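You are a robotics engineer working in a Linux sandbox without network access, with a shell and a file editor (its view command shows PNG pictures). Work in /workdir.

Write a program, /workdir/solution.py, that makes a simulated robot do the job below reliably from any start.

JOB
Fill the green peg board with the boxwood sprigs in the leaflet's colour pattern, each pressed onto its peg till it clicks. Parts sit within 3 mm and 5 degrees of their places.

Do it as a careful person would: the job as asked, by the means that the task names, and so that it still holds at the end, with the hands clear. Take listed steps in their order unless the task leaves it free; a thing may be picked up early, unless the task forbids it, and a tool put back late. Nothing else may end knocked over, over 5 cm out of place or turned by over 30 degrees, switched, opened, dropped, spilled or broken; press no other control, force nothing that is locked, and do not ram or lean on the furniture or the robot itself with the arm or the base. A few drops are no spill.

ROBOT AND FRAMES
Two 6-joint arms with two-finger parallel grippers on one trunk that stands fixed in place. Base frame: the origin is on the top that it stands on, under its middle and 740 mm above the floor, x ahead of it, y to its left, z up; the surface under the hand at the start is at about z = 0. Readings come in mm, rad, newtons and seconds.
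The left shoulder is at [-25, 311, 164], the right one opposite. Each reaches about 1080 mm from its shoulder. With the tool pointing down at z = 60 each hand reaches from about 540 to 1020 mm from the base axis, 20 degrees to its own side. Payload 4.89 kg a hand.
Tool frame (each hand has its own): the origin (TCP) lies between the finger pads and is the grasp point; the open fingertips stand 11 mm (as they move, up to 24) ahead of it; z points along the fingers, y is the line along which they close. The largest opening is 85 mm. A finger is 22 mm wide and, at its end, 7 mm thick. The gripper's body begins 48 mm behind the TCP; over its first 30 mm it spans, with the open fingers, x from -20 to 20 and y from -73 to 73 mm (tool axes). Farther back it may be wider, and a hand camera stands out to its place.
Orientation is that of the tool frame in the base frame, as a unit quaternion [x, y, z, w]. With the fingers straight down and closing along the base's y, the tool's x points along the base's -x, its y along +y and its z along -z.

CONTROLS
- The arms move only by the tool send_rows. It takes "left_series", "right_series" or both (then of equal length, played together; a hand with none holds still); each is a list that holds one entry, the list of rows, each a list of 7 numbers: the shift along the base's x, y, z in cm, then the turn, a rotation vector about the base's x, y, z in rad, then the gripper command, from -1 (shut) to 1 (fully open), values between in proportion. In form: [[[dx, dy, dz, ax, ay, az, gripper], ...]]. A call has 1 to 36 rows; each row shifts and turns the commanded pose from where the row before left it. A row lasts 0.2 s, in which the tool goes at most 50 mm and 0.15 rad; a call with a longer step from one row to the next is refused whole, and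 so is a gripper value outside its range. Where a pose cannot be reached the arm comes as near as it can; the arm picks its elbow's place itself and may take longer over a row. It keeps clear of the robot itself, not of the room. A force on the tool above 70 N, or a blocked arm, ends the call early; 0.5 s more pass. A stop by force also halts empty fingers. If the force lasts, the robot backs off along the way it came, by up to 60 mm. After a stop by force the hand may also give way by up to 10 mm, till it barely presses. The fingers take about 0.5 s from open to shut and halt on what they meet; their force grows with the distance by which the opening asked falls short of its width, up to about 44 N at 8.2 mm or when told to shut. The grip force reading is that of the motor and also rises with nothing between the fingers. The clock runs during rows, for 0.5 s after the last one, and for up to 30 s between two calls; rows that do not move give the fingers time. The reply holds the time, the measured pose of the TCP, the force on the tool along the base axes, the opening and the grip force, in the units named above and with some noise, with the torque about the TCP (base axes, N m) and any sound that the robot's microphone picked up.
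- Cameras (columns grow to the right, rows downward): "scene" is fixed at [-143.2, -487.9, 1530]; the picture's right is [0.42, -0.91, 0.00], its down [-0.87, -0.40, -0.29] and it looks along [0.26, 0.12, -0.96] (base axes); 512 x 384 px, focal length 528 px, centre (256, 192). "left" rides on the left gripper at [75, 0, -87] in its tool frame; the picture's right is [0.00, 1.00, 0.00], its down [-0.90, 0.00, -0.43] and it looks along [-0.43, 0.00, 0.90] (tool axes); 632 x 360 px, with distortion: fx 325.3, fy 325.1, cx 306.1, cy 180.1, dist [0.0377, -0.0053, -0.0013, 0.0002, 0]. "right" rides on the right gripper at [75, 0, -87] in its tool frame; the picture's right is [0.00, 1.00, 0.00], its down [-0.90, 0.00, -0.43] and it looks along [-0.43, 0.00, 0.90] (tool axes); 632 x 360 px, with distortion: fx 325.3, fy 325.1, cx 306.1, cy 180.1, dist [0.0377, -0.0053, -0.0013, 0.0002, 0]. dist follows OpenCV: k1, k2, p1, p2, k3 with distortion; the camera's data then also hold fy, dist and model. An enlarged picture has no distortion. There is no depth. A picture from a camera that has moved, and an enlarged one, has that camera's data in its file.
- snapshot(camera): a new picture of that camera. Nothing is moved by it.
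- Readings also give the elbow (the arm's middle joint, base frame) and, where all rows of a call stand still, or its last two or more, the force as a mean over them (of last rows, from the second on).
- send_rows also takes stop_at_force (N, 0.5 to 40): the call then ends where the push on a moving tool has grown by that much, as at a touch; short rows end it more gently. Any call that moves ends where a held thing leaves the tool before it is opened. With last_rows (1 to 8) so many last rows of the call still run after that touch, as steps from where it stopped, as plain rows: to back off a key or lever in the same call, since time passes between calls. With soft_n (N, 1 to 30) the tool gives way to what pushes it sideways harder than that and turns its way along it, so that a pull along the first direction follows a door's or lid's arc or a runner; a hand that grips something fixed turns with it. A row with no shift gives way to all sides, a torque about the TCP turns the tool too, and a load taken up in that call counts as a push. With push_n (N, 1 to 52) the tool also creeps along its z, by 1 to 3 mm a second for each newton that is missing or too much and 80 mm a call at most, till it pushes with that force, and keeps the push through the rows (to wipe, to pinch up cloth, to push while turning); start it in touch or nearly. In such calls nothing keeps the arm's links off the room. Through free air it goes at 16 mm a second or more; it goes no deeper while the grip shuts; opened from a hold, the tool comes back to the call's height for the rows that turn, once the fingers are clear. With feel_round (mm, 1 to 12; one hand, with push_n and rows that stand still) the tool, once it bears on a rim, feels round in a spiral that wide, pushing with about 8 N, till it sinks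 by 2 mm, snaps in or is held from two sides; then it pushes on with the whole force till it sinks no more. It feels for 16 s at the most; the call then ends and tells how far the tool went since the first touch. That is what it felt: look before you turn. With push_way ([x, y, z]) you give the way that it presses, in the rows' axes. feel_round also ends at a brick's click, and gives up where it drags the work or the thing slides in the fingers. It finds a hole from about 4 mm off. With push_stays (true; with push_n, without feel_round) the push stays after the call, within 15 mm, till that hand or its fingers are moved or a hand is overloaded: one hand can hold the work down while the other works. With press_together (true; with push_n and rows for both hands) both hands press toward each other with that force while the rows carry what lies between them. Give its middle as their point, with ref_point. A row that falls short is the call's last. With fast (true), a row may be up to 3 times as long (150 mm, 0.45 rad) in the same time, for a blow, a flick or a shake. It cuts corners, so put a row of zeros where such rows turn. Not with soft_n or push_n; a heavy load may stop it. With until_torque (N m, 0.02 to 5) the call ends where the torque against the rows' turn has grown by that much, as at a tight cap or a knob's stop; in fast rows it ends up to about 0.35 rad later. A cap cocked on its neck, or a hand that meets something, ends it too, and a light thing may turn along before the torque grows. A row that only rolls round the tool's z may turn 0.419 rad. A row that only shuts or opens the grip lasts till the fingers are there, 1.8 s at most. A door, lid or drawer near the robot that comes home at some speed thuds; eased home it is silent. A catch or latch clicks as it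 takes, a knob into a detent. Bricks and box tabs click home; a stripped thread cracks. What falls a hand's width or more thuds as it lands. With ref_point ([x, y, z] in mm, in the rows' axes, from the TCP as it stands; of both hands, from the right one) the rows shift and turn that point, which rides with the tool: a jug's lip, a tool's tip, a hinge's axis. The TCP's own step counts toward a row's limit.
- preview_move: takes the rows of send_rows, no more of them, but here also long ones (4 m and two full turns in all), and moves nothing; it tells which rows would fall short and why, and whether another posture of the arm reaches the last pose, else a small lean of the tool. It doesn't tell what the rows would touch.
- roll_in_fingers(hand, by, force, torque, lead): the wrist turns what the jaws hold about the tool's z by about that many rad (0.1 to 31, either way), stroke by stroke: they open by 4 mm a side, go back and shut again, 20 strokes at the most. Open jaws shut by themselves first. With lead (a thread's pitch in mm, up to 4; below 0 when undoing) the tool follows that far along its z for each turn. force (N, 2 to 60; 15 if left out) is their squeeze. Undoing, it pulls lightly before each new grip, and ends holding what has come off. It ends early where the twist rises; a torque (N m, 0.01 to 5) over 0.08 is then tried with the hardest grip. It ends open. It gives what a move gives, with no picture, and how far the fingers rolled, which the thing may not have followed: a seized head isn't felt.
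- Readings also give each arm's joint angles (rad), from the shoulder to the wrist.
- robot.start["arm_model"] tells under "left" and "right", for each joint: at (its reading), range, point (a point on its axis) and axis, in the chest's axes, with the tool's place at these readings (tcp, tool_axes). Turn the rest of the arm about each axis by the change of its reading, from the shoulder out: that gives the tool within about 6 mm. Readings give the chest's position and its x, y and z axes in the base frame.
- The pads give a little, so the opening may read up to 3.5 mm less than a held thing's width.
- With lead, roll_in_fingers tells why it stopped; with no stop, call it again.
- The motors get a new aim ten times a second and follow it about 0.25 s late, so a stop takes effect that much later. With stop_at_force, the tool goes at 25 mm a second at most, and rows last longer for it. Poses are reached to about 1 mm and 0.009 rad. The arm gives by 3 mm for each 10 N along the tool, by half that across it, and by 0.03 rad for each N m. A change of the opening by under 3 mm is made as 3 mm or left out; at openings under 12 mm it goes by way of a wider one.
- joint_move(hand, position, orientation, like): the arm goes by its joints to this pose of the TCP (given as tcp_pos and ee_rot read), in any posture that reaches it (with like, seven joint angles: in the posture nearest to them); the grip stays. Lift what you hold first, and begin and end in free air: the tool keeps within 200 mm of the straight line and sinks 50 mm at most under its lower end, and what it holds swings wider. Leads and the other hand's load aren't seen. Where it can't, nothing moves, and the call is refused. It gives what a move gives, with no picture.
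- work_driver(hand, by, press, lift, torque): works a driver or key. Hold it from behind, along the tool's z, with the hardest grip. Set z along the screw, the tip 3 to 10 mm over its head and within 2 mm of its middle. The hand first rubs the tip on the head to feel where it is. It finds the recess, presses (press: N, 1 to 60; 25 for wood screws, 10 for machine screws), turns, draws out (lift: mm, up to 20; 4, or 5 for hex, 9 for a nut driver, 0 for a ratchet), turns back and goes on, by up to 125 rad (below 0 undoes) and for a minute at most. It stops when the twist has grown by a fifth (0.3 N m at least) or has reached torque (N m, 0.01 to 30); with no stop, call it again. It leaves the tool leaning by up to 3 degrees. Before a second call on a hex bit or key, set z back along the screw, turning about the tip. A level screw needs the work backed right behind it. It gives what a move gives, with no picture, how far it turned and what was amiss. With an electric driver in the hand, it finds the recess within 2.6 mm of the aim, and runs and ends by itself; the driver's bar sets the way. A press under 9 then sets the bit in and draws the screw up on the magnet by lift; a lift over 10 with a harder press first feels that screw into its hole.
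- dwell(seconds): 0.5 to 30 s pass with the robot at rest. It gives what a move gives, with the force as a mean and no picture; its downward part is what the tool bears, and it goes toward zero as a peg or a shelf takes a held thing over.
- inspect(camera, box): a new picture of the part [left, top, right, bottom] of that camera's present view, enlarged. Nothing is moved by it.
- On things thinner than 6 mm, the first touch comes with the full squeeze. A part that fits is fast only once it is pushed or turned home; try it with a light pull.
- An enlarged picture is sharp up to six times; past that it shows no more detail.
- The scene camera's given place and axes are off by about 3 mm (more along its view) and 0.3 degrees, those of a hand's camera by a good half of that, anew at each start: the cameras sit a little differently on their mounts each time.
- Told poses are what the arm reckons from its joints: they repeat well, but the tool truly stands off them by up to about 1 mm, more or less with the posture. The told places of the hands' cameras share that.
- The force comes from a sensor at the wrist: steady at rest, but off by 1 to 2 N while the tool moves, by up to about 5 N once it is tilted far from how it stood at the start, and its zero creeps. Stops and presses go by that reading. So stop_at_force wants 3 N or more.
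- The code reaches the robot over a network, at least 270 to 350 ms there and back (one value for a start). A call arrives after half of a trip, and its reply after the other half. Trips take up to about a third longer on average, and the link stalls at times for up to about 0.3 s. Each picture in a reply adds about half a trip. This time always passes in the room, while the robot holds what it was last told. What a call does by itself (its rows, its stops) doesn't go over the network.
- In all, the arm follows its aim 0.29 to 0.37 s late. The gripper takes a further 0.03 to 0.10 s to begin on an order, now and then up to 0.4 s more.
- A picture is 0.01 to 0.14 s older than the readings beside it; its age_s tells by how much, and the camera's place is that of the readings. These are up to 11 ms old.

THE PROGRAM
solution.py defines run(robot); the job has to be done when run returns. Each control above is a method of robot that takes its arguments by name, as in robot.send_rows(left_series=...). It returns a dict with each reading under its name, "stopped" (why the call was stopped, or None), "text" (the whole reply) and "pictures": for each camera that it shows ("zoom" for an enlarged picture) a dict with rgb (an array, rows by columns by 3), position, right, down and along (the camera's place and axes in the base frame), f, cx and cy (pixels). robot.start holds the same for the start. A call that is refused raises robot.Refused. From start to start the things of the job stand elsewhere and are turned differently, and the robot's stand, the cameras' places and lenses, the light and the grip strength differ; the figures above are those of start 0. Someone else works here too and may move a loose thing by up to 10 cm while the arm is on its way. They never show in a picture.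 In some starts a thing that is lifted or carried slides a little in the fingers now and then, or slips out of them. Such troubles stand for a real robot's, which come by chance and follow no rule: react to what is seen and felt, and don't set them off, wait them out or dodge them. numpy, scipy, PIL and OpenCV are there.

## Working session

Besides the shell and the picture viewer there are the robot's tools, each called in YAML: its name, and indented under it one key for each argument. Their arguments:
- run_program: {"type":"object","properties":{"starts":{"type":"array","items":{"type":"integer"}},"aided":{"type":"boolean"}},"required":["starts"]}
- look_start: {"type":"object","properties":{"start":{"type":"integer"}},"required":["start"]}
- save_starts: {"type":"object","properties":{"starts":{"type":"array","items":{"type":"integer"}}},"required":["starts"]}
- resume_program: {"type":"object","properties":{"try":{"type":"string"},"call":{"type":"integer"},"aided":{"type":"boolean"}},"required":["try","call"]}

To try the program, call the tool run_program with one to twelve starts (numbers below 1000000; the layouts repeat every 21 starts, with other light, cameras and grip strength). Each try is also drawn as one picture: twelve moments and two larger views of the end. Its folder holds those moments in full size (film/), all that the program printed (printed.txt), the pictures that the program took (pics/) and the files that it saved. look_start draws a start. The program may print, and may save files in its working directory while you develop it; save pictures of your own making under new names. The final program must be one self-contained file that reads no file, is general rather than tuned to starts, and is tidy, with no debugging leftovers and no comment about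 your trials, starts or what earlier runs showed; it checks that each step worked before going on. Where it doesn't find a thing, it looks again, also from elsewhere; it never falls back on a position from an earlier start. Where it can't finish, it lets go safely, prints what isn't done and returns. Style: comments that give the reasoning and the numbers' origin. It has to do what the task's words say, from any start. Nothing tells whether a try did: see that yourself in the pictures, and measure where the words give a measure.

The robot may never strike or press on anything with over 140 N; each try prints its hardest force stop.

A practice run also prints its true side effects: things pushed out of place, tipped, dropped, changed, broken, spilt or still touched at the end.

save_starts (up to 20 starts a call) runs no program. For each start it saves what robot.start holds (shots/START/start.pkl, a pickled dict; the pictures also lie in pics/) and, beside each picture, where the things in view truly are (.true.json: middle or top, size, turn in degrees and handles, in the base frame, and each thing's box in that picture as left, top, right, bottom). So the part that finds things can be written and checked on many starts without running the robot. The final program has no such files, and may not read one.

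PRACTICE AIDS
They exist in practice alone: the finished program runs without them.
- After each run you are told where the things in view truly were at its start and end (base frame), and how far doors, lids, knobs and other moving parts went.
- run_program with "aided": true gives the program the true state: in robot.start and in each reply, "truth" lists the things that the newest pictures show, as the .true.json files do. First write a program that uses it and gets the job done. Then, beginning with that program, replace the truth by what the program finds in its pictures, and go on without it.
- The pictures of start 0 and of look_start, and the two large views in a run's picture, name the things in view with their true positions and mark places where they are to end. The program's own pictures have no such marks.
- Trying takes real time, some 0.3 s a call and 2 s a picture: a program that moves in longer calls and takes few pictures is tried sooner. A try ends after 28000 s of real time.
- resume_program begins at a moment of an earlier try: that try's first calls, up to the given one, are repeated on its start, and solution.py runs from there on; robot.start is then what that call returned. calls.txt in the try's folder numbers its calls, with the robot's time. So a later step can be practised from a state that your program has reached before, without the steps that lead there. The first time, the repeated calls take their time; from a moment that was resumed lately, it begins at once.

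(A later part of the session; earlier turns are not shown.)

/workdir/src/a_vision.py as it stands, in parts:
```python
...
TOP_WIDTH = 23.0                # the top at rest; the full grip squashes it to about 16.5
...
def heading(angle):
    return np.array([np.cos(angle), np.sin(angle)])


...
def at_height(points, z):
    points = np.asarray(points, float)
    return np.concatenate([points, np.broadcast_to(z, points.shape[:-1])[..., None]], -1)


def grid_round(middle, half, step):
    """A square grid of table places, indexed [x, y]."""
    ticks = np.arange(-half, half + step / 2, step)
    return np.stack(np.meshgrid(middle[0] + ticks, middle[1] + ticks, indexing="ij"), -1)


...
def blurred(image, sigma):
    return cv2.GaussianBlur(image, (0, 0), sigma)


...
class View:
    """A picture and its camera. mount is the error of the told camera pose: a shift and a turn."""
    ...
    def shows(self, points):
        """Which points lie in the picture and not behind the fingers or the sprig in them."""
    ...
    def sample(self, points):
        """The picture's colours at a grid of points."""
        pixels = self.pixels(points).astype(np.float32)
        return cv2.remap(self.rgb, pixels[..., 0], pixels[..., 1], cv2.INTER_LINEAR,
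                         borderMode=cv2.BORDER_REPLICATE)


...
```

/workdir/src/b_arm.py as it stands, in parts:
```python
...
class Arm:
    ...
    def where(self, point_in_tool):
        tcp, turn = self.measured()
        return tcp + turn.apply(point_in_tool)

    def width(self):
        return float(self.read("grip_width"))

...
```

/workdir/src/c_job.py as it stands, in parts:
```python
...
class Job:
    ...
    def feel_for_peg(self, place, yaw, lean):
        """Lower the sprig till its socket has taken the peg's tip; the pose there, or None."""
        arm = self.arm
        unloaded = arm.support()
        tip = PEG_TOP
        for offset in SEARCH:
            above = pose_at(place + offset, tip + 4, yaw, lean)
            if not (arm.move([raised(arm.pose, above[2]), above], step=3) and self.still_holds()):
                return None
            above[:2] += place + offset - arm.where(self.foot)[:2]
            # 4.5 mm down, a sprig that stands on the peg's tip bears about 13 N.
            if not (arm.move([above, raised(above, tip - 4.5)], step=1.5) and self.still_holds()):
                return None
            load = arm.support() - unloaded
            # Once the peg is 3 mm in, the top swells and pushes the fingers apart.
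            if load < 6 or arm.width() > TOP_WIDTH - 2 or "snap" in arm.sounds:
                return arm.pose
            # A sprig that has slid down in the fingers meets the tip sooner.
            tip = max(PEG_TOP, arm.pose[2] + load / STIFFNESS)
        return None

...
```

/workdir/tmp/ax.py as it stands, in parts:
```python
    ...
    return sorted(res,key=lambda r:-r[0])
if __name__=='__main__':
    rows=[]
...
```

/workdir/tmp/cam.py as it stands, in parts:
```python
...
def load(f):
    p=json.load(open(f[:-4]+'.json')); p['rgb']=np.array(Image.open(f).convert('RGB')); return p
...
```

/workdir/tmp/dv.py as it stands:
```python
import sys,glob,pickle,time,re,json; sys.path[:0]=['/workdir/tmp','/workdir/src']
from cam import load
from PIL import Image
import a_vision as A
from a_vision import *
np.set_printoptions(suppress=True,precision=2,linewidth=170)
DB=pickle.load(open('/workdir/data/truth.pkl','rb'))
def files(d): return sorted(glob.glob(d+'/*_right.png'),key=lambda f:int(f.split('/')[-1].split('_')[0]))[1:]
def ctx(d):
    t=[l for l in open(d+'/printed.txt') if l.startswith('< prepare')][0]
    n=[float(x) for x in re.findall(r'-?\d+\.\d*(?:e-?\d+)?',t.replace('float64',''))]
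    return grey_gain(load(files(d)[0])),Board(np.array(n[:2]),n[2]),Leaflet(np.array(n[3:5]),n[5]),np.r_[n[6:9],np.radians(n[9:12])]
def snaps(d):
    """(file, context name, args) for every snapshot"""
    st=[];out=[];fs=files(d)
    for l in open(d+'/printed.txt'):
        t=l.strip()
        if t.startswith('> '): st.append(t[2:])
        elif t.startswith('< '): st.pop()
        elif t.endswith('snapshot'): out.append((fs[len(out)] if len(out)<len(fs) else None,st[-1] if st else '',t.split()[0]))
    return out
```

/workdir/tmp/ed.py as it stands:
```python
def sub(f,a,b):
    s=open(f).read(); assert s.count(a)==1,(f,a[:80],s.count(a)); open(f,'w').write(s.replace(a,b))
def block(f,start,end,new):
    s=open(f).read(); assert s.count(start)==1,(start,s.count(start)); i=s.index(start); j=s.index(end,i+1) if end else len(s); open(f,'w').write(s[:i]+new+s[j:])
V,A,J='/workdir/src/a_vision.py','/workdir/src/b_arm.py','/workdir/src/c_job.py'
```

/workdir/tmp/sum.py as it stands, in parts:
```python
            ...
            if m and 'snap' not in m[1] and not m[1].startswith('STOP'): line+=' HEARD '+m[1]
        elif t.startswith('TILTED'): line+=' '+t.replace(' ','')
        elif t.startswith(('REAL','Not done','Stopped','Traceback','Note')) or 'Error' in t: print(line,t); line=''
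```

View /workdir/runs/024_start47/film.png

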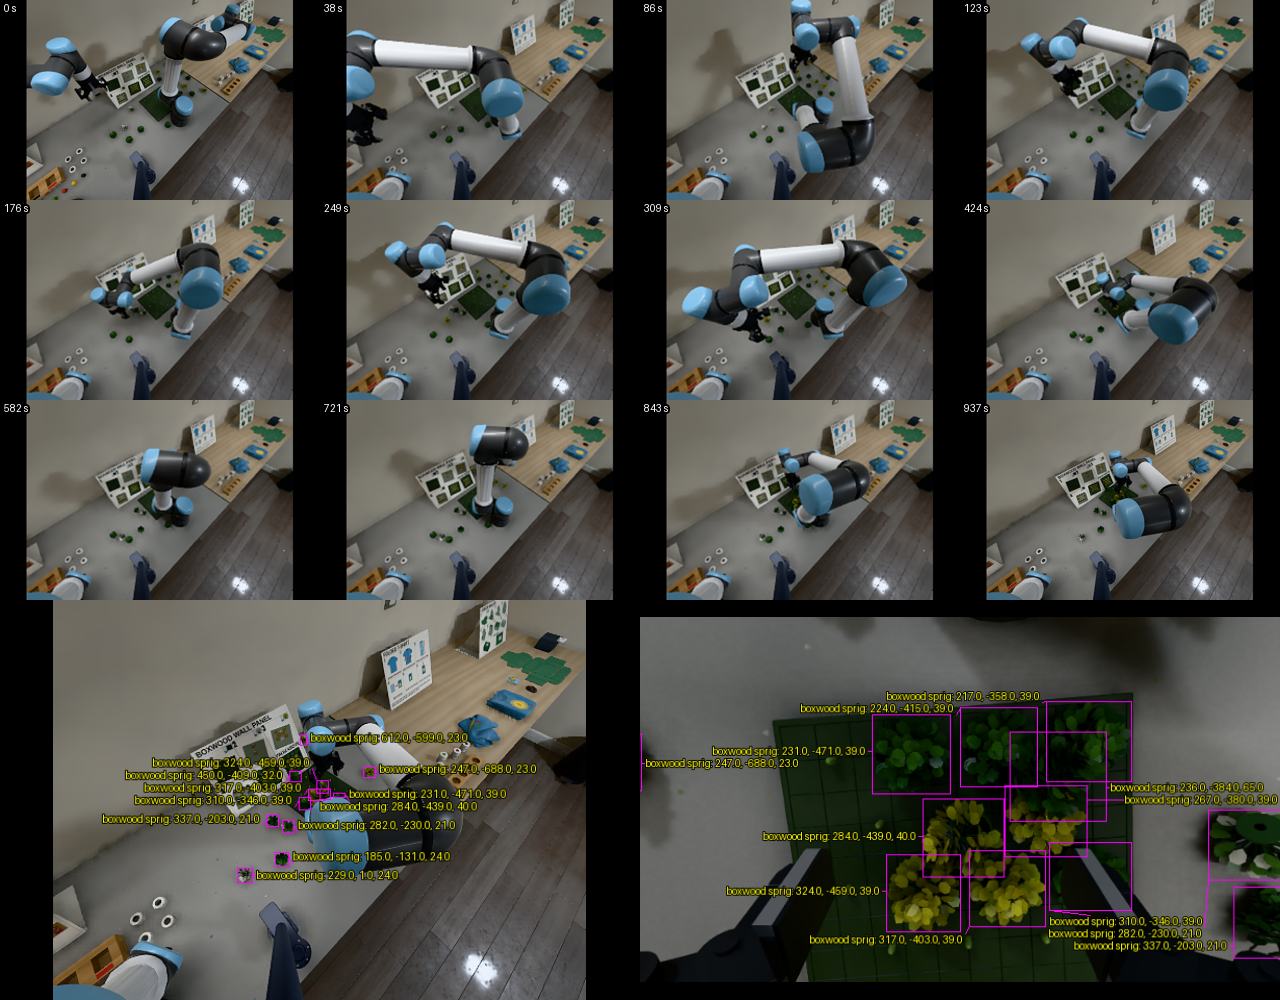

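```bash
cd /workdir && sed -i "s/        elif t.startswith('TILTED'): line+=' '+t.replace(' ','')/        elif t.startswith('TILTED'): pass/" tmp/sum.py; for s in 47 44; do python3 tmp/sum.py runs/024_start$s | cut -c1-300; done; grep -n "Board(" runs/024_start47/printed.txt | cut -c1-200; grep -n -B14 -A10 "STOP" runs/024_start44/printed.txt | grep -v TILTED | cut -c1-260 | head -80
```

```text
== runs/024_start47
< prepare None Board(  ([ 295.04, -393.28]), yaw= (-0.004226665796557497)) Leaflet(  ([ 460.73, -312.46]), yaw= (0.029232770686335265)) mount [ 0.97 -1.2 -1.38] [-0.15 0.01 0.01] ggggywygyygywygggg n=18 [yellow[ 92. -780.] s=0.91 f=0, green[ 142. -668.] s=0.68
fill 11: Lyellow[ 319. -102.] T [-0.36 0. 0.3 ] lean0.26 dev [-0.26 -0.74] probes2(2.0,-0.2) snap@7.5 homeT
fill 8: Lyellow[ 387. -810.] T [ 0.17 -0. 0.9 ] lean0.00 dev [ 0.65 -1.08] probes1(-0.7,0.2) snap@8.3 homeT
fill 9: Lyellow[ 553. -626.] Tfail Lyellow[ 93. -781.] T [ 0.04 -0. 0.7 ] lean0.00 dev [-0.39 -0.62] probes1(-0.1,0.7) snap@5.7 homeT
fill 15: Lgreen[ 142. -669.] T [ 0. -0. 0.28] lean0.49 dev [-0.27 -0.09] probes2(2.1,0.2) snap@6.3 homeT
fill 14: Lgreen[ 349. -580.] T [-0.28 0. 0.21] lean0.26 dev [ 0.4 -1.34] probes1(0.1,0.3) snap@5.5 homeT
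fill 7: Lgreen[ 290. -790.] T [ 0.1 -0. 0.3] lean0.00 dev [-0.57 -1.22] probes1(0.1,-0.1) snap@5.7 homeT
fill 16: Lgreen[ 467. -573.] T [-0.12 -0. 0.67] lean0.49 dev [-0.02 -0.03] probes2(3.0,0.1) snap@6.1 homeT
 Lgreen[ 434. -664.] T [0.38 0. 0.4 ] STOP#492: stopped in row 9 (right hand): th STOP#494: stopped in row 3 (right hand): th Lyellow[ 333. -672.] T [ 0.16 -0. 0.2 ] Lgreen[291. 37.] T [ 0.19 -0. 0.4 ] LFalse green[ 341. -203.] Lgreen[187. -28.] T [0.05 0. 0.3 ] Not done: 11 pegs have no sprig.
 REAL 621 cpu 9
== runs/024_start44
< prepare None Board(  ([ 323.24, -445.08]), yaw= (-0.0020192743285474043)) Leaflet(  ([ 497.26, -306.91]), yaw= (-0.11525083082634223)) mount [-2. -3.12 -4.21] [-0.14 0.32 0.15] ggggywygyygywygggg n=18 [yellow[ 136. -520.] s=0.97 f=0, green[ 170. -748.] s=0.8
fill 11: Lyellow[ 432. -717.] T [ 0.14 -0. 0.1 ] lean0.00 dev [-0.1 -0.88] probes1(0.6,-0.2) snap@15.4 homeT
fill 8: Lyellow[ 439. -791.] T [ 0.31 -0. -0. ] lean0.00 dev [-0.6 -0.51] probes1(0.2,-0.3) snap@16.1 homeT
fill 9: Lyellow[ 279. -795.] T [-0.1 -0. 0.5] lean0.00 dev [-1.13 -0.83] probes1(-0.1,0.1) snap@16.3 homeT
fill 15: Lgreen[ 235. -630.] T [-0.16 0. 0.18] lean0.49 dev [-0.23 -0.01] probes2(2.6,-0.0) snap@18.4 homeT
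fill 14: Lgreen[545. -33.] T [ 0.18 -0. 0.64] lean0.26 dev [ 1.5 -0.8] probes1(0.1,0.3) snap@7.2 homeT
fill 7: Lgreen[ 273. -234.] T [ 0.3 0. -0. ] lean0.00 dev [ 1.22 -0.13] probes1(0.2,-0.2) snap@15.8 homeT
fill 16: Lgreen[ 169. -748.] T [ 0.16 0. -0.09] lean0.26 dev [0.75 0.68] probes1(0.5,-0.1) snap@1.8 STOP#427: stopped in row 3 (right hand): th homeT
 Lgreen[468. 55.] T [-0.27 -0. 0.6 ] Lyellow[ 340. -183.] Tfail Lyellow[ 601. -601.] T [ 0.07 -0. 0.6 ] PUT Lyellow[ 578. -620.] T [0.36 0. 0.1 ] Lgreen[ 321. -235.] Tfail Lgreen[350. -98.] T [ 0.09 -0. 0.1 ] Lgreen[ 343. -710.] T [-0.19 0. 0.6 ] Not done: 11 pegs have no sprig.
 REAL 602 cpu 9
61:      > fit_board Board(place=array([ 271.5, -395.5]), yaw=np.float64(0.0)) [View, View, View, View, View] 10
62:      < fit_board Board(place=array([ 273.09, -395.26]), yaw=np.float64(0.00024268482544025438)) 
86:         > fit_board Board(place=array([ 294.09, -393.76]), yaw=np.float64(2.672287304633647e-16)) [View, View] 10
87:         < fit_board Board(place=array([ 295.04, -393.28]), yaw=np.float64(-0.004226665796557497)) 
90:< prepare None Board(place=array([ 295.04, -393.28]), yaw=np.float64(-0.004226665796557497)) Leaflet(place=array([ 460.73, -312.46]), yaw=np.float64(0.029232770686335265)) mount [ 0.97 -1.2  -1.38]
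798:         > fit_board Board(place=array([ 295.04, -393.28]), yaw=np.float64(-0.004226665796557497)) [View] 10
799:         < fit_board Board(place=array([ 293.36, -394.94]), yaw=np.float64(-0.0014625433924482095)) 
972:         > fit_board Board(place=array([ 293.36, -394.94]), yaw=np.float64(-0.0014625433924482095)) [View] 10
973:         < fit_board Board(place=array([ 291.59, -394.96]), yaw=np.float64(0.013923604975355656)) 
949-        TRUE [226.0, -475.0, 65.0] tilt 1 yaw 136.0
950-      > feel_for_peg [ 227.13 -474.89] -0.14 0.26
951-         #422 t=658.4 n=7 [229.4, -475.2, 89.5] F [0.1, 0.2, 0.8] T [-0.02, -0.03, 0.02] w 21.6  
952-           TRUE [226.0, -475.0, 54.0] tilt 1 yaw 136.0
953-         #423 t=661.2 n=9 [230.3, -475.2, 85.0] F [-2.6, 2.2, 13.7] T [0.12, 0.07, 0.01] w 21.6  
954-           TRUE [227.0, -475.0, 50.0] tilt 0 yaw 136.0
955-      < feel_for_peg [ 227.65 -474.96   22.5    -0.14    0.26] 
956-      > press_home [ 227.65 -474.96   22.5    -0.14    0.26]
957-         #424 t=663.4 n=6 [231.5, -475.9, 82.6] F [-0.9, 3.9, 31.0] T [0.21, 0.02, 0.02] w 22.0  
958-           TRUE [227.0, -475.0, 50.0] tilt 2 yaw 136.0
959-         #425 t=665.0 n=3 [232.5, -476.2, 82.0] F [-0.6, 4.7, 38.9] T [0.28, 0.08, 0.0] w 22.0  
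960-           TRUE [228.0, -475.0, 50.0] tilt 3 yaw 136.0
961-         #426 t=666.6 n=3 [233.5, -476.6, 81.8] F [0.8, 6.7, 45.7] T [0.37, 0.06, 0.01] w 22.0  
962-           TRUE [229.0, -476.0, 50.0] tilt 5 yaw 135.0
963:         #427 t=668.0 n=3 [232.3, -475.3, 71.2] F [-2.4, 0.7, 1.8] T [-0.06, -0.15, 0.09] w 22.0 snap STOP stopped in row 3 (right hand): the force on the tool passed its limit at 70 N (the readings are from after the stop); the commanded pose is now the m
964-           TRUE [228.0, -475.0, 39.0] tilt 1 yaw 136.0
965-         #428 t=669.5 n=2 [230.9, -475.4, 71.2] F [2.5, 0.5, 0.4] T [-0.04, -0.25, 0.0] w 22.0  
966-           TRUE [227.0, -475.0, 39.0] tilt 0 yaw 136.0
967-      < press_home True 
968-      #429 t=671.2 n=2 [230.6, -475.5, 71.2] F [0.3, 0.1, 0.3] T [0.01, 0.01, 0.02] w 38.2  
969-        TRUE [227.0, -475.0, 39.0] tilt 0 yaw 136.0
970-      #430 t=672.8 n=3 [230.5, -475.5, 143.1] F [-0.3, 0.4, -0.3] T [-0.05, -0.05, 0.01] w 38.2  
971-        TRUE [227.0, -475.0, 39.0] tilt 0 yaw 136.0
972-   < plant True 
973-< fill None 
```

```bash
cd /workdir && grep -v TILTED runs/024_start44/printed.txt > tmp/p.txt; n=$(grep -n "> fill 16" tmp/p.txt | cut -d: -f1); sed -n "$n,+48p" tmp/p.txt | cut -c1-200; echo; grep -v TILTED runs/024_start47/printed.txt > tmp/p.txt;  n=$(grep -n "#486 " tmp/p.txt | cut -d: -f1); sed -n "$n,+36p" tmp/p.txt | cut -c1-330
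```

```text
> fill 16
   > choose green 0.26
   < choose green[ 168. -748.] s=0.77 f=0 
   > fetch green[ 168. -748.] s=0.77 f=0 green 0.26
      > look_closely green[ 168. -748.] s=0.77 f=0
         #408 t=631.9 n=14 [169.1, -753.5, 141.9] F [0.2, 0.2, 0.1] T [-0.01, 0.03, -0.01] w 85.3  
           TRUE [169.0, -749.0, 23.0] tilt 0 yaw 84.0
         #409 snapshot
           TRUE [169.0, -749.0, 23.0] tilt 0 yaw 84.0
      < look_closely True green[ 169. -748.] s=0.85 f=0
      > take green[ 169. -748.] s=0.85 f=0 [[ 169.   -748.     75.     -2.65    0.  ], [ 169.   -748.     22.     -2.65    0.  ]] [[ 169.   -748.      0.     -2.65    0.  ], [ 169.   -748.      0.    
         #411 t=637.0 n=15 [169.1, -748.4, 78.8] F [0.1, -0.2, 0.5] T [0.05, 0.02, 0.0] w 48.2  
           TRUE [169.0, -749.0, 23.0] tilt 0 yaw 84.0
         #412 t=639.3 n=6 [168.3, -747.9, 56.7] F [-0.3, 0.3, 0.7] T [-0.02, -0.04, 0.01] w 48.2  
           TRUE [169.0, -749.0, 23.0] tilt 0 yaw 84.0
         #413 t=640.9 n=2 [168.3, -747.8, 57.0] F [0.0, 0.0, 0.9] T [0.06, -0.02, 0.01] w 16.9  
           TRUE [169.0, -748.0, 23.0] tilt 0 yaw 84.0
         #414 t=642.5 n=2 [168.3, -747.8, 57.0] F [-0.5, -0.4, 0.4] T [0.08, -0.09, 0.0] w 38.5  
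           TRUE [169.0, -748.0, 23.0] tilt 0 yaw 84.0
         #415 t=646.3 n=14 [169.9, -750.0, 58.3] F [0.2, -0.8, -0.8] T [0.15, 0.03, 0.0] w 38.5  
           TRUE [169.0, -748.0, 23.0] tilt 0 yaw 84.0
         #416 t=647.9 n=2 [169.9, -750.0, 58.4] F [0.0, -1.1, -0.3] T [0.19, 0.0, -0.02] w 15.8  
           TRUE [168.0, -747.0, 23.0] tilt 1 yaw 82.0
      < take True [ 0.16  0.   -0.09] pose [ 169.   -748.      0.     -1.08    0.26]
   < fetch True 
   > plant 16 0.26
      > sight_peg 16 0.26
         #418 t=652.6 n=16 [295.6, -485.7, 143.7] F [0.0, -0.2, 0.1] T [0.04, -0.04, 0.0] w 15.8  
           TRUE [292.0, -485.0, 108.0] tilt 1 yaw 136.0
         #419 snapshot
           TRUE [292.0, -485.0, 108.0] tilt 1 yaw 136.0
      < sight_peg [ 227.13 -474.89] dev [0.75 0.68]
      #421 t=655.9 n=7 [229.5, -475.5, 99.7] F [0.1, 0.1, 0.8] T [-0.01, -0.04, 0.03] w 21.2  
        TRUE [226.0, -475.0, 65.0] tilt 1 yaw 136.0
      > feel_for_peg [ 227.13 -474.89] -0.14 0.26
         #422 t=658.4 n=7 [229.4, -475.2, 89.5] F [0.1, 0.2, 0.8] T [-0.02, -0.03, 0.02] w 21.6  
           TRUE [226.0, -475.0, 54.0] tilt 1 yaw 136.0
         #423 t=661.2 n=9 [230.3, -475.2, 85.0] F [-2.6, 2.2, 13.7] T [0.12, 0.07, 0.01] w 21.6  
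           TRUE [227.0, -475.0, 50.0] tilt 0 yaw 136.0
      < feel_for_peg [ 227.65 -474.96   22.5    -0.14    0.26] 
      > press_home [ 227.65 -474.96   22.5    -0.14    0.26]
         #424 t=663.4 n=6 [231.5, -475.9, 82.6] F [-0.9, 3.9, 31.0] T [0.21, 0.02, 0.02] w 22.0  
           TRUE [227.0, -475.0, 50.0] tilt 2 yaw 136.0
         #425 t=665.0 n=3 [232.5, -476.2, 82.0] F [-0.6, 4.7, 38.9] T [0.28, 0.08, 0.0] w 22.0  
           TRUE [228.0, -475.0, 50.0] tilt 3 yaw 136.0
         #426 t=666.6 n=3 [233.5, -476.6, 81.8] F [0.8, 6.7, 45.7] T [0.37, 0.06, 0.01] w 22.0  
           TRUE [229.0, -476.0, 50.0] tilt 5 yaw 135.0
         #427 t=668.0 n=3 [232.3, -475.3, 71.2] F [-2.4, 0.7, 1.8] T [-0.06, -0.15, 0.09] w 22.0 snap STOP stopped in row 3 (right hand): the force on the tool passed its limit at 70 N (the readings a
           TRUE [228.0, -475.0, 39.0] tilt 1 yaw 136.0

#486 t=754.0 n=2 [224.2, -330.0, 143.2] F [0.8, 1.8, -1.2] T [-0.27, 0.16, 0.04] w 85.0  
  TRUE [215.0, -338.0, 65.0] tilt 33 yaw 169.0
#487 snapshot
  TRUE [215.0, -338.0, 65.0] tilt 33 yaw 169.0
#489 t=756.3 n=2 [266.5, -343.7, 144.2] F [0.9, 2.1, -0.9] T [-0.33, 0.16, 0.07] w 85.0  
  TRUE [215.0, -338.0, 65.0] tilt 33 yaw 169.0
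#490 snapshot
  TRUE [215.0, -338.0, 65.0] tilt 33 yaw 169.0
> choose yellow 0
< choose yellow[ 333. -671.] s=0.94 f=0 
> fetch yellow[ 333. -671.] s=0.94 f=0 yellow 0
   > look_closely yellow[ 333. -671.] s=0.94 f=0
      #492 t=759.8 n=11 [311.8, -557.6, 142.8] F [0.1, 0.5, -1.1] T [-0.08, 0.04, 0.01] w 85.0  STOP stopped in row 9 (right hand): the arm was blocked; the commanded pose is now the measured one
        TRUE [294.0, -423.0, 39.0] tilt 0 yaw -173.0
      #494 t=761.6 n=9 [314.1, -569.0, 143.2] F [0.1, 0.6, -0.8] T [-0.1, 0.03, 0.01] w 85.0  STOP stopped in row 3 (right hand): the arm was blocked; the commanded pose is now the measured one
        TRUE [295.0, -423.0, 39.0] tilt 0 yaw -173.0
      #496 t=763.8 n=4 [338.2, -672.1, 141.3] F [0.6, 0.3, -0.6] T [-0.05, 0.1, 0.0] w 85.0  
        TRUE [247.0, -688.0, 23.0] tilt 0 yaw -23.0
      #497 snapshot
        TRUE [333.0, -670.0, 23.0] tilt 0 yaw 74.0
   < look_closely True yellow[ 333. -672.] s=0.93 f=0
   > take yellow[ 333. -672.] s=0.93 f=0 [[ 333.   -672.     75.     -2.14    0.  ], [ 333.   -672.     22.     -2.14    0.  ]] [[ 333.   -672.      0.     -2.14    0.  ], [ 333.   -672.      0.     -0.57    0.  ]]
      #499 t=769.5 n=19 [332.7, -672.1, 77.5] F [0.6, -0.4, -0.4] T [0.05, 0.1, 0.0] w 48.4  
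        TRUE [333.0, -670.0, 23.0] tilt 0 yaw 74.0
      #500 t=771.7 n=6 [332.7, -672.4, 56.0] F [0.6, 0.2, -1.1] T [-0.05, 0.09, 0.01] w 48.4  
        TRUE [333.0, -670.0, 23.0] tilt 0 yaw 74.0
      #501 t=773.3 n=2 [332.7, -672.4, 56.5] F [0.6, 0.4, 0.5] T [-0.12, 0.07, 0.0] w 16.8  
        TRUE [334.0, -671.0, 23.0] tilt 0 yaw 74.0
      #502 t=774.9 n=2 [332.7, -672.3, 56.5] F [0.7, 0.5, -0.7] T [-0.08, 0.11, 0.01] w 38.2  
        TRUE [334.0, -671.0, 23.0] tilt 0 yaw 74.0
      #503 t=778.6 n=14 [332.7, -672.4, 56.5] F [0.7, 0.0, -0.6] T [-0.01, 0.1, 0.01] w 38.2  
        TRUE [334.0, -671.0, 23.0] tilt 0 yaw 74.0
      #504 t=780.2 n=2 [332.8, -672.3, 56.7] F [0.1, 0.5, 1.3] T [-0.05, 0.07, 0.01] w 16.4  
        TRUE [333.0, -672.0, 23.0] tilt 1 yaw 74.0
   < take True [ 0.16 -0.    0.2 ] pose [ 333.   -672.      0.     -0.57    0.  ]
< fetch True 
#506 t=785.0 n=17 [273.8, -375.3, 143.7] F [1.6, 1.6, -1.6] T [-0.25, 0.28, 0.08] w 16.4  
```

```bash
cd /workdir && cat > tmp/pr.py <<'E'
import sys,re,glob
for d in sys.argv[1:]:
    L=[l.strip() for l in open(d+'/printed.txt') if 'TILTED' not in l]
    print('==',d)
    i=0
    def parse(i):
        m=re.match(r'#(\d+) t=\S+ n=(\d+) \[(.*?)\] F \[(.*?)\] T .* w ([\d.]+) *(.*)',L[i])
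        if not m: return None
        t=re.match(r'TRUE \[(.*?)\] tilt (\d+)',L[i+1])
        return dict(k=m[1],p=eval(m[3]),F=eval(m[4]),w=float(m[5]),x=m[6][:10],z=eval(t[1])[2]-23 if t else -1,tilt=t[2] if t else '')
    for i,l in enumerate(L):
        if l.startswith('> plant'): name=l[8:]
        if l.startswith('> feel_for_peg'):
            j=i-1
            while not parse(j): j-=1
            a=parse(j); s=f"{name:8} w0={a['w']:.0f} |"; j=i+1; n=0
            while not L[j].startswith('< plant'):
                b=parse(j)
                if L[j].startswith('> press'): s+=' P'; n=100
                if b:
                    n+=1
                    if n%2==0 and n<100 or 100<n<104 or b['x']: s+=f" z{b['z']:.0f},F{b['F'][2]-a['F'][2]:.0f},w{b['w']:.0f}{b['x'][:4]}"
                j+=1
            print(s[:200])
E
python3 tmp/pr.py runs/017* runs/018* runs/024*
```

```text
== runs/017_start2
12 0.00  w0=16 | z-1,F15,w16 z-1,F15,w16 z-1,F15,w16 z-1,F15,w16 z-1,F0,w21 P z-1,F9,w22snap z-1,F1,w22 z-1,F0,w38
5 0.00   w0=22 | z-1,F-0,w23 P z-1,F5,w23snap z-1,F3,w23 z-1,F-1,w38
11 0.00  w0=16 | z-1,F0,w21 P z-1,F6,w22 z-1,F14,w22snap z-1,F-0,w22
13 0.00  w0=22 | z-1,F1,w23 P z-1,F8,w23snap z-1,F0,w23 z-1,F0,w38
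8 0.00   w0=16 | z-1,F-0,w21 P z-1,F10,w22snap z-1,F1,w22 z-1,F0,w38
9 0.00   w0=17 | z-1,F15,w17 z-1,F15,w17 z-1,F15,w17 z-1,F15,w17 z-1,F15,w17 z-1,F15,w17 z-1,F0,w22 P z-1,F8,w23snap z-1,F0,w23 z-1,F0,w38
4 0.00   w0=17 | z-1,F15,w17 z-1,F14,w17 z-1,F15,w17 z-1,F14,w17 z-1,F15,w17 z-1,F14,w17 z-1,F0,w22 P z-1,F8,w23snap z-1,F0,w23 z-1,F0,w38
15 0.26  w0=17 | z-1,F0,w22 P z-1,F7,w23 z-1,F14,w23snap z-1,F3,w23
16 0.26  w0=17 | z-1,F-1,w22 P z-1,F9,w23 z-1,F15,w23snap z-1,F-0,w23
14 0.26  w0=17 | z-1,F-0,w22 P z-1,F9,w23snap z-1,F0,w23 z-1,F0,w38
17 0.26  w0=21 | z-1,F-0,w22 P z-1,F9,w22 z-1,F16,w22snap z-1,F1,w22
7 0.00   w0=16 | z-1,F0,w22 P z-1,F6,w22snap z-1,F0,w22 z-1,F-0,w38
10 0.00  w0=21 | z-1,F1,w22 P z-1,F10,w22snap z-1,F1,w22 z-1,F0,w38
1 0.00   w0=17 | z-1,F-0,w23 P z-1,F5,w23snap z-1,F4,w23 z-1,F-1,w38
2 0.00   w0=16 | z-1,F-0,w21 P z-1,F5,w22 z-1,F11,w22snap z-1,F2,w22
0 0.00   w0=22 | z-1,F0,w22 P z-1,F10,w22snap z-1,F1,w22 z-1,F1,w38
3 0.00   w0=22 | z-1,F1,w23 P z-1,F8,w23 z-1,F15,w23snap z-1,F4,w23
== runs/018_start0
12 0.00  w0=22 | z23,F0,w23 P z16,F7,w23snap z16,F1,w23 z16,F0,w38
13 0.00  w0=21 | z23,F0,w22 P z17,F7,w22 z16,F16,w22snap z16,F1,w22
11 0.00  w0=16 | z23,F0,w22 P z17,F8,w22 z16,F16,w22snap z16,F-3,w22
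9 0.00   w0=17 | z23,F-0,w22 P z16,F7,w23snap z16,F0,w23 z16,F0,w38
8 0.00   w0=22 | z22,F0,w23 P z17,F9,w23 z16,F17,w23snap z16,F0,w23
6 0.00   w0=16 | z23,F0,w21 P z17,F7,w22 z16,F13,w22snap z16,F1,w22
4 0.00   w0=21 | z17,F3,w22 P z16,F26,w22snap z16,F0,w22 z16,F-0,w38
17 0.26  w0=16 | z27,F16,w16 z22,F0,w21 P z16,F6,w22snap z16,F0,w22 z16,F0,w38
16 0.26  w0=16 | z22,F0,w22 P z16,F7,w22snap z16,F0,w22 z16,F0,w38
15 0.26  w0=17 | z23,F-0,w23 P z16,F6,w23snap z16,F0,w23 z16,F0,w38
14 0.00  w0=16 | z23,F0,w22 P z16,F7,w22snap z16,F1,w22 z16,F0,w38
10 0.00  w0=16 | z20,F-0,w22 P z16,F16,w22snap z16,F0,w22 z16,F-0,w38
7 0.00   w0=22 | z23,F0,w23 P z17,F9,w23 z16,F16,w23snap z16,F1,w23
3 0.00   w0=16 | z22,F0,w22 P z17,F8,w22 z16,F15,w22snap z16,F1,w22
2 0.00   w0=17 | z23,F-0,w22 P z17,F8,w23 z16,F14,w23snap z16,F0,w23
1 0.00   w0=22 | z22,F0,w23 P z17,F8,w23 z16,F14,w23snap z16,F1,w23
0 0.00   w0=22 | z23,F0,w23 P z17,F8,w23 z16,F15,w23snap z16,F1,w23
== runs/018_start5
12 0.49  w0=22 | z22,F0,w23 P z16,F11,w23snap z16,F-4,w23 z16,F-0,w38
13 0.26  w0=17 | z22,F0,w22 P z16,F9,w22snap z16,F0,w22 z16,F0,w38
11 0.26  w0=22 | z23,F-0,w22 P z17,F9,w22 z16,F16,w22snap z16,F-3,w22
9 0.00   w0=22 | z21,F0,w23 P z16,F9,w23snap z16,F1,w23 z16,F0,w38
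8 0.00   w0=22 | z23,F0,w22 P z16,F6,w22snap z16,F0,w22 z16,F-0,w38
6 0.00   w0=21 | z23,F0,w22 P z16,F7,w22snap z16,F-2,w22 z16,F0,w38
4 0.00   w0=22 | z22,F-0,w23 P z17,F9,w23 z16,F15,w23snap z16,F0,w23
16 1.08  w0=18 | z30,F-5,w20 P z25,F4,w22 z23,F6,w22 z23,F19,w22
15 0.87  w0=17 | z22,F0,w17 P z16,F11,w22snap z16,F-4,w22 z16,F0,w38
17 0.66  w0=17 | z22,F-0,w22 P z16,F8,w22snap z16,F-4,w22 z16,F-0,w38
14 0.49  w0=18 | z23,F0,w22 P z17,F10,w23 z16,F19,w23snap z16,F-3,w23
10 0.00  w0=18 | z16,F15,w18 z16,F14,w18 z16,F15,w18 z16,F15,w18 z16,F15,w18 z16,F15,w18 z16,F-0,w22 P z16,F7,w23snap z16,F-3,w23 z16,F0,w38
7 0.00   w0=18 | z23,F0,w18 P z17,F9,w23 z16,F16,w23snap z16,F-3,w23
2 0.00   w0=18 | z22,F-0,w22 P z17,F8,w23 z16,F15,w23snap z16,F0,w23
1 0.00   w0=18 | z23,F0,w22 P z16,F7,w23snap z16,F-3,w23 z16,F0,w38
3 0.00   w0=17 | z22,F0,w22 P z16,F7,w22snap z16,F2,w22 z16,F0,w38
0 0.00   w0=17 | z23,F0,w22 P z16,F6,w22snap z16,F-3,w22 z16,F0,w38
== runs/018_start7
13 0.00  w0=22 | z22,F-0,w23 P z17,F9,w23 z16,F16,w23snap z16,F0,w23
9 0.00   w0=17 | z23,F0,w22 P z16,F6,w23snap z16,F0,w23 z16,F-0,w38
11 0.00  w0=17 | z23,F0,w23 P z16,F6,w23snap z16,F-0,w23 z16,F0,w38
6 0.00   w0=22 | z22,F-0,w23 P z17,F11,w23 z16,F18,w23snap z16,F0,w23
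8 0.00   w0=16 | z23,F0,w21 P z16,F6,w22snap z16,F-3,w22 z16,F0,w38
4 0.00   w0=22 | z23,F-0,w22 P z17,F6,w22 z16,F12,w22snap z16,F0,w22
17 0.26  w0=21 | z16,F0,w22 P z16,F11,w22snap z16,F-3,w22 z16,F-1,w38
16 0.00  w0=16 | z23,F-1,w22 P z16,F9,w22snap z16,F-3,w22 z16,F-1,w38
15 0.00  w0=17 | z22,F-0,w23 P z16,F6,w23snap z16,F-0,w23 z16,F0,w38
10 0.00  w0=16 | z18,F0,w22 P z16,F22,w22snap z16,F1,w22 z16,F0,w38
14 0.00  w0=17 | z23,F-0,w22 P z17,F7,w23 z16,F15,w23snap z16,F0,w23
3 0.00   w0=17 | z22,F-0,w22 P z16,F5,w22snap z16,F0,w22 z16,F-0,w38
7 0.00   w0=17 | z22,F0,w23 P z16,F9,w23snap z16,F-3,w23 z16,F0,w38
2 0.00   w0=17 | z23,F-0,w22 P z17,F8,w23 z16,F14,w23snap z16,F0,w23
1 0.00   w0=17 | z24,F0,w22 P z17,F6,w23 z16,F12,w23snap z16,F-3,w23
== runs/024_start44
11 0.00  w0=16 | z23,F0,w21 P z17,F9,w22 z16,F15,w22snap z16,F1,w22
8 0.00   w0=17 | z23,F0,w22 P z17,F8,w23 z16,F16,w23snap z16,F-3,w23
9 0.00   w0=17 | z22,F0,w22 P z17,F8,w23 z16,F16,w23snap z16,F1,w23
15 0.49  w0=17 | z27,F15,w17 z23,F0,w22 P z17,F9,w23 z16,F16,w23snap z16,F-3,w23
14 0.26  w0=17 | z22,F-1,w22 P z16,F6,w23snap z16,F0,w23 z16,F0,w38
7 0.00   w0=16 | z23,F0,w21 P z17,F9,w22 z16,F15,w22snap z16,F0,w22
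16 0.26  w0=21 | z27,F13,w22 P z27,F30,w22 z27,F38,w22 z27,F45,w22 z16,F1,w22snap
== runs/024_start47
11 0.26  w0=17 | z27,F16,w17 z24,F-0,w22 P z16,F8,w23snap z16,F0,w23 z16,F0,w38
8 0.00   w0=16 | z22,F-0,w21 P z16,F9,w22snap z16,F0,w22 z16,F0,w37
9 0.00   w0=21 | z23,F0,w22 P z16,F6,w22snap z16,F0,w22 z16,F-0,w38
15 0.49  w0=17 | z27,F15,w17 z23,F0,w22 P z16,F7,w23snap z16,F0,w23 z16,F0,w38
14 0.26  w0=17 | z23,F0,w22 P z16,F6,w23snap z16,F0,w23 z16,F0,w38
7 0.00   w0=22 | z23,F0,w23 P z16,F6,w23snap z16,F1,w23 z16,F0,w38
16 0.49  w0=16 | z27,F14,w16 z23,F0,w21 P z16,F7,w22snap z16,F0,w22 z16,F0,w37
```

```bash
cd /workdir && cat > tmp/e3.py <<'E'
from ed import *
sub(J,'''            # Once the peg is 3 mm in, the top swells and pushes the fingers apart.
            if load < 6 or arm.width() > TOP_WIDTH - 2 or "snap" in arm.sounds:''','''            if load < 8 or "snap" in arm.sounds:''')
E
(cd tmp && python3 e3.py)
cat > tmp/sd.py <<'E'
from dv import *
SD=[]
for f in sorted(glob.glob('/workdir/data/stereo*.pkl')):
    for k,d in enumerate(pickle.load(open(f,'rb'))):
        d['name']=f'{f[20:-4]}.{k}'; d['V']=[View(p,d['gain'],d['mount']) for p in d['views']]; d['W']=[View(p,d['gain'],d['mount']) for p in d['wide']]; d['c']=np.array(d['true']['centre']); SD.append(d)
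def sheet(rows,f='/workdir/tmp/a.png',cols=2):
    w=max(len(r) for r in rows); rows=[np.hstack(r+[r[0]*0]*(w-len(r))) for r in rows]
    while len(rows)%cols: rows.append(rows[0]*0)
    Image.fromarray(np.vstack([np.hstack(rows[i:i+cols]) for i in range(0,len(rows),cols)])).save(f)
def col(h,top=90): return cv2.applyColorMap((np.clip(np.nan_to_num(h)/top,0,1)*255).astype(np.uint8),cv2.COLORMAP_TURBO)[...,::-1]*np.isfinite(h)[...,None]
def norm(im): return np.clip((im/np.percentile(im,90))**0.7*220,0,255)
def rs(x,n): return cv2.resize(x.astype(np.uint8),(n,n),interpolation=cv2.INTER_NEAREST)
E
cat > tmp/st.py <<'E'
from sd import *
def relief(views,middle,half,step,heights,sig=1.5):
    grid=grid_round(middle,half,step); scores=[]; cols=[]
    for z in heights:
        pts=at_height(grid,z); L=[]
        for v in views:
            rgb=v.sample(pts)
            if v is views[0]: cols.append(rgb)
            l=np.log(rgb[...,1]+12); l=l-blurred(l,3)
            L.append(l/np.sqrt(blurred(l*l,sig)+0.015**2)*v.shows(pts))
        n=len(L); L=np.array(L)
        scores.append(blurred(L.sum(0)**2-(L*L).sum(0),sig)/(n*(n-1)))
    scores=np.array(scores); k=scores.argmax(0)
    return heights[k],scores.max(0),np.take_along_axis(np.array(cols),k[None,...,None],0)[0]
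if __name__=='__main__':
    rows=[];t=time.time()
    for d in SD:
        if len(d['V'])<2: print('few',d['name']); continue
        h,s,c=relief(d['V'],d['c'],45,.75,np.arange(0,100,1.5),2)
        top=norm(d['V'][0].sample(at_height(grid_round(d['c'],45,.75),d['c'][2]+12)))
        r=[rs(x,190) for x in (top,col(np.where(s>0.4,h,np.nan)))]
        cv2.putText(r[0],f"{d['name']} {d['true']['tilt']} n{len(d['V'])}",(2,14),0,.5,(255,0,0),2); rows.append(r)
    print(time.time()-t)
    sheet(rows,cols=4)
E
python3 tmp/st.py
```

```text
15.99420952796936
```

View /workdir/tmp/a.png

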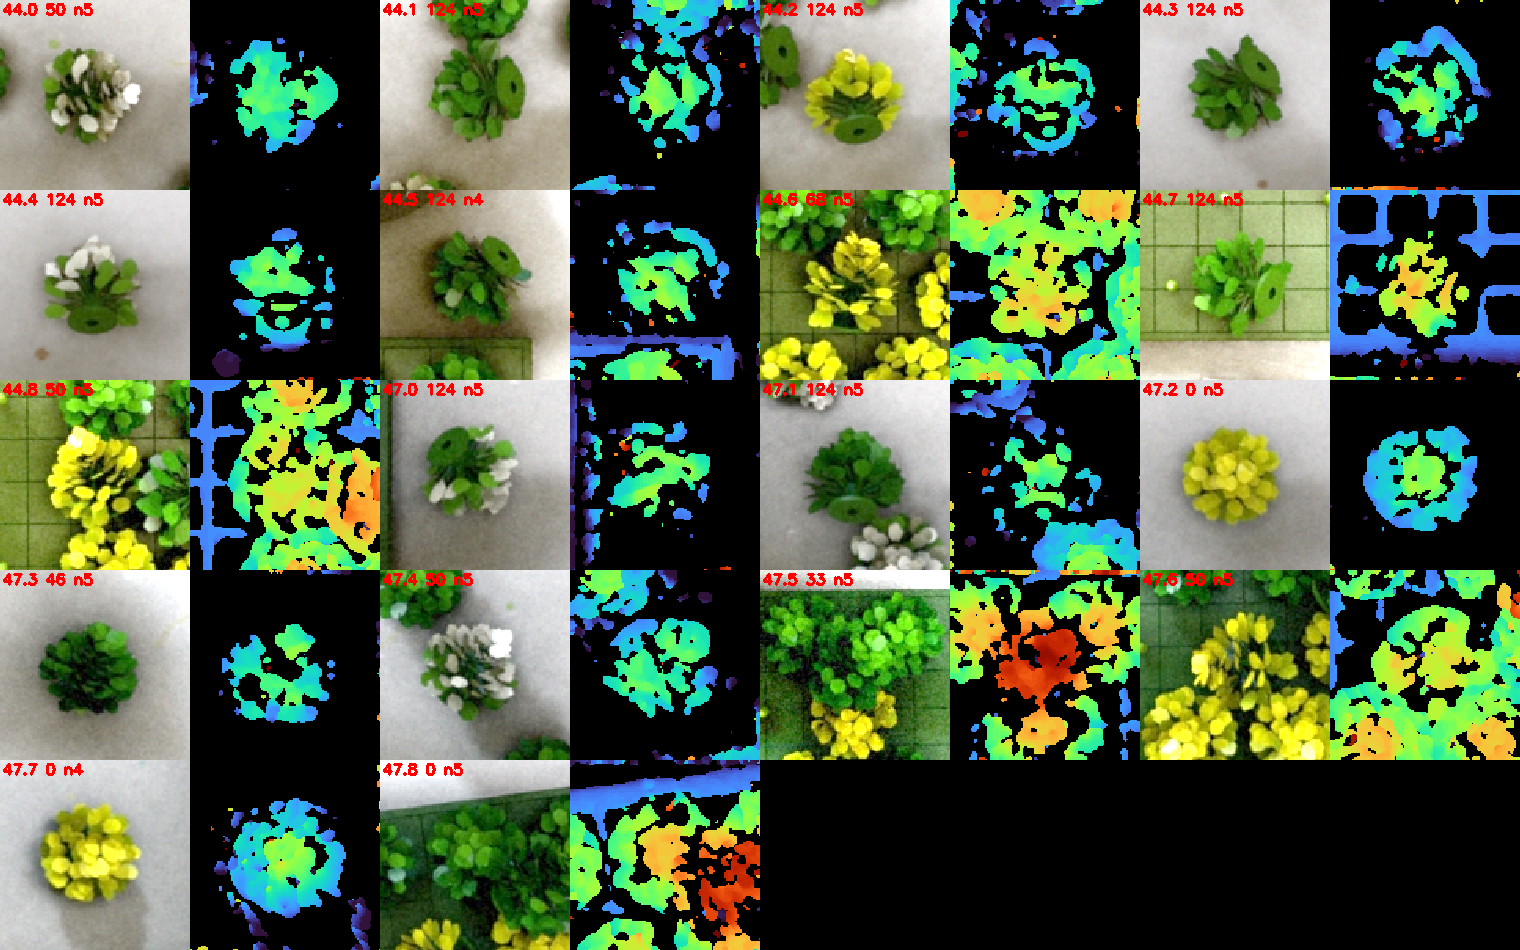

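```bash
cd /workdir && cat > tmp/st2.py <<'E'
from st import *
out={}
for d in SD:
    h,s,c=relief(d['V'],d['c'],45,.75,np.arange(0,100,1.5),2); out[d['name']]=(h,s,c)
pickle.dump(out,open('/workdir/tmp/rel.pkl','wb'))
for n in ('47.2','47.7'):
    h,s,c=out[n]; g=grid_round((0,0),45,.75); r=np.linalg.norm(g,axis=-1)
    print(n,[(k,np.percentile(h[(abs(r-k)<1)&(s>.4)],[25,50,75]).tolist()) for k in range(1,28,2)])
E
python3 tmp/st2.py
cat > tmp/fit.py <<'E'
from sd import *
REL=pickle.load(open('/workdir/tmp/rel.pkl','rb'))
PROFILE=((0,0),(0,11),(2.5,11),(2.6,4.5),(7,4.5),(10,13),(14,22),(20,23),(26,19),(31,13),(38,10),(43,7),(45,0))
def table(prof):
    im=np.zeros((160,100),np.uint8)
    p=np.array([(2*r,2*(h+15)) for h,r in prof]+[(-10,2*60),(-10,30)]); cv2.fillPoly(im,[np.round(p).astype(np.int32)],1)
    d=(ndimage.distance_transform_edt(im==0)-ndimage.distance_transform_edt(im))/2
    return d
D=table(PROFILE)
def axis_of(t,a): return np.r_[np.sin(t)*heading(a),np.cos(t)]
def fit(pts,w,c,T,zs=(0,)):
    res=[]; sh=grid_round((0,0),8,2).reshape(-1,2)
    for t,z in ((0,23),(48,24),(124,21)):
        for a in np.radians(range(0,360,15) if t else [0]):
            ax=axis_of(np.radians(t),a); best=None
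            for z0 in zs:
                C=at_height(c[:2]+sh,z+z0); q=pts[None]-C[:,None]; h=q@ax; r=np.sqrt(np.maximum((q*q).sum(-1)-h*h,0))
                s=(T[np.clip((2*(h+38)).astype(int),0,159),np.clip((2*r).astype(int),0,99)]*w).sum(1)
                k=s.argmax()
                if best is None or s[k]>best[0]: best=(s[k],t,np.degrees(a),C[k])
            res.append(best)
    return sorted(res,key=lambda r:-r[0])
if __name__=='__main__':
    T=np.where(D>-2,np.exp(-(D+2)**2/18),0.4+0.6*np.exp(-(D+2)**2/18)); rows=[]
    for d in SD:
        h,s,c=REL[d['name']]; g=grid_round(d['c'],45,.75); z0=16 if d['c'][2]>30 else 0
        m=(s>0.3)&(h>z0+8); m[1::2]=0; m[:,1::2]=0
        r=fit(at_height(g,h)[m],s[m],d['c'],T,(z0,)); b=r[0]
        best={t:max((x for x in r if x[1]==t),key=lambda x:x[0]) for t in (0,48,124)}
        print(d['name'],d['colour'][0],d['true']['tilt'],'->',b[1],'OK' if abs(b[1]-d['true']['tilt'])<10 else 'XX',{t:(int(x[0]),int(x[2])) for t,x in best.items()},b[3]-d['c'])
        top=rs(norm(d['V'][0].sample(at_height(g,d['c'][2]+12))),240)
        for t,cl in ((48,(255,0,0)),(124,(0,0,255))):
            x=best[t]; p=(x[3][:2]-d['c'][:2]+45)*240/90; e=p+heading(np.radians(x[2]))*55
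            cv2.arrowedLine(top,(int(p[1]),int(p[0])),(int(e[1]),int(e[0])),cl,3 if x is b else 1)
        cv2.putText(top,f"{d['name']} {d['true']['tilt']}",(2,14),0,.5,(255,0,0),2); rows.append([top])
    sheet(rows,cols=6)
E
python3 tmp/fit.py
```

```text
47.2 [(1, [40.5, 40.5, 40.5]), (3, [40.5, 40.5, 40.5]), (5, [40.5, 42.0, 43.5]), (7, [42.0, 42.0, 43.5]), (9, [40.5, 42.0, 42.0]), (11, [37.5, 39.0, 42.0]), (13, [28.5, 30.0, 37.5]), (15, [25.5, 28.5, 30.0]), (17, [24.0, 27.0, 28.5]), (19, [22.5, 25.5, 27.0]), (21, [22.5, 24.0, 25.5]), (23, [21.0, 24.0, 24.0]), (25, [19.5, 22.5, 24.0]), (27, [16.5, 19.5, 21.0])]
47.7 [(1, [40.5, 42.0, 42.0]), (3, [40.5, 42.0, 42.0]), (5, [42.0, 42.0, 45.0]), (7, [42.0, 43.5, 43.5]), (9, [40.5, 42.0, 43.5]), (11, [30.0, 39.0, 40.5]), (13, [28.5, 30.75, 36.0]), (15, [25.5, 28.5, 31.5]), (17, [25.5, 27.0, 31.5]), (19, [24.0, 27.0, 30.0]), (21, [22.5, 25.5, 27.0]), (23, [19.5, 24.0, 25.5]), (25, [18.0, 21.0, 22.5]), (27, [16.5, 19.5, 21.0])]
44.0 w 50 -> 48 OK {0: (211, 0), 48: (322, 90), 124: (285, 285)} [0. 2. 0.]
44.1 g 124 -> 124 OK {0: (200, 0), 48: (206, 90), 124: (230, 270)} [-2.  0.  0.]
44.2 y 124 -> 124 OK {0: (196, 0), 48: (242, 14), 124: (264, 195)} [-2.  0.  0.]
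44.3 g 124 -> 124 OK {0: (221, 0), 48: (217, 239), 124: (240, 315)} [ 0. -2.  0.]
44.4 w 124 -> 124 OK {0: (197, 0), 48: (234, 239), 124: (257, 180)} [-2. -2.  0.]
44.5 g 124 -> 124 OK {0: (179, 0), 48: (203, 270), 124: (227, 315)} [-2. -2.  0.]
44.6 y 68 -> 124 XX {0: (247, 0), 48: (286, 0), 124: (291, 345)} [ 0. -4. -4.]
44.7 g 124 -> 124 OK {0: (178, 0), 48: (220, 300), 124: (242, 255)} [ 0. -2.  0.]
44.8 g 50 -> 48 OK {0: (251, 0), 48: (312, 210), 124: (280, 29)} [-4. -2.  0.]
47.0 w 124 -> 124 OK {0: (141, 0), 48: (189, 330), 124: (202, 29)} [0. 0. 0.]
47.1 g 124 -> 124 OK {0: (167, 0), 48: (179, 270), 124: (189, 180)} [-2.  0.  0.]
47.2 y 0 -> 0 OK {0: (344, 0), 48: (280, 165), 124: (283, 135)} [ 2. -2.  0.]
47.3 g 46 -> 48 OK {0: (184, 0), 48: (246, 150), 124: (222, 225)} [ 2. -2.  0.]
47.4 w 50 -> 48 OK {0: (226, 0), 48: (321, 135), 124: (294, 330)} [-2.  0.  0.]
47.5 g 33 -> 48 XX {0: (45, 0), 48: (70, 285), 124: (59, 255)} [ -8.   8. -25.]
47.6 y 50 -> 48 OK {0: (251, 0), 48: (303, 270), 124: (288, 150)} [ 0. -4.  0.]
47.7 g 0 -> 0 OK {0: (374, 0), 48: (318, 195), 124: (329, 165)} [4. 2. 0.]
47.8 g 0 -> 124 XX {0: (250, 0), 48: (214, 105), 124: (259, 105)} [ 0. -8. -2.]
```

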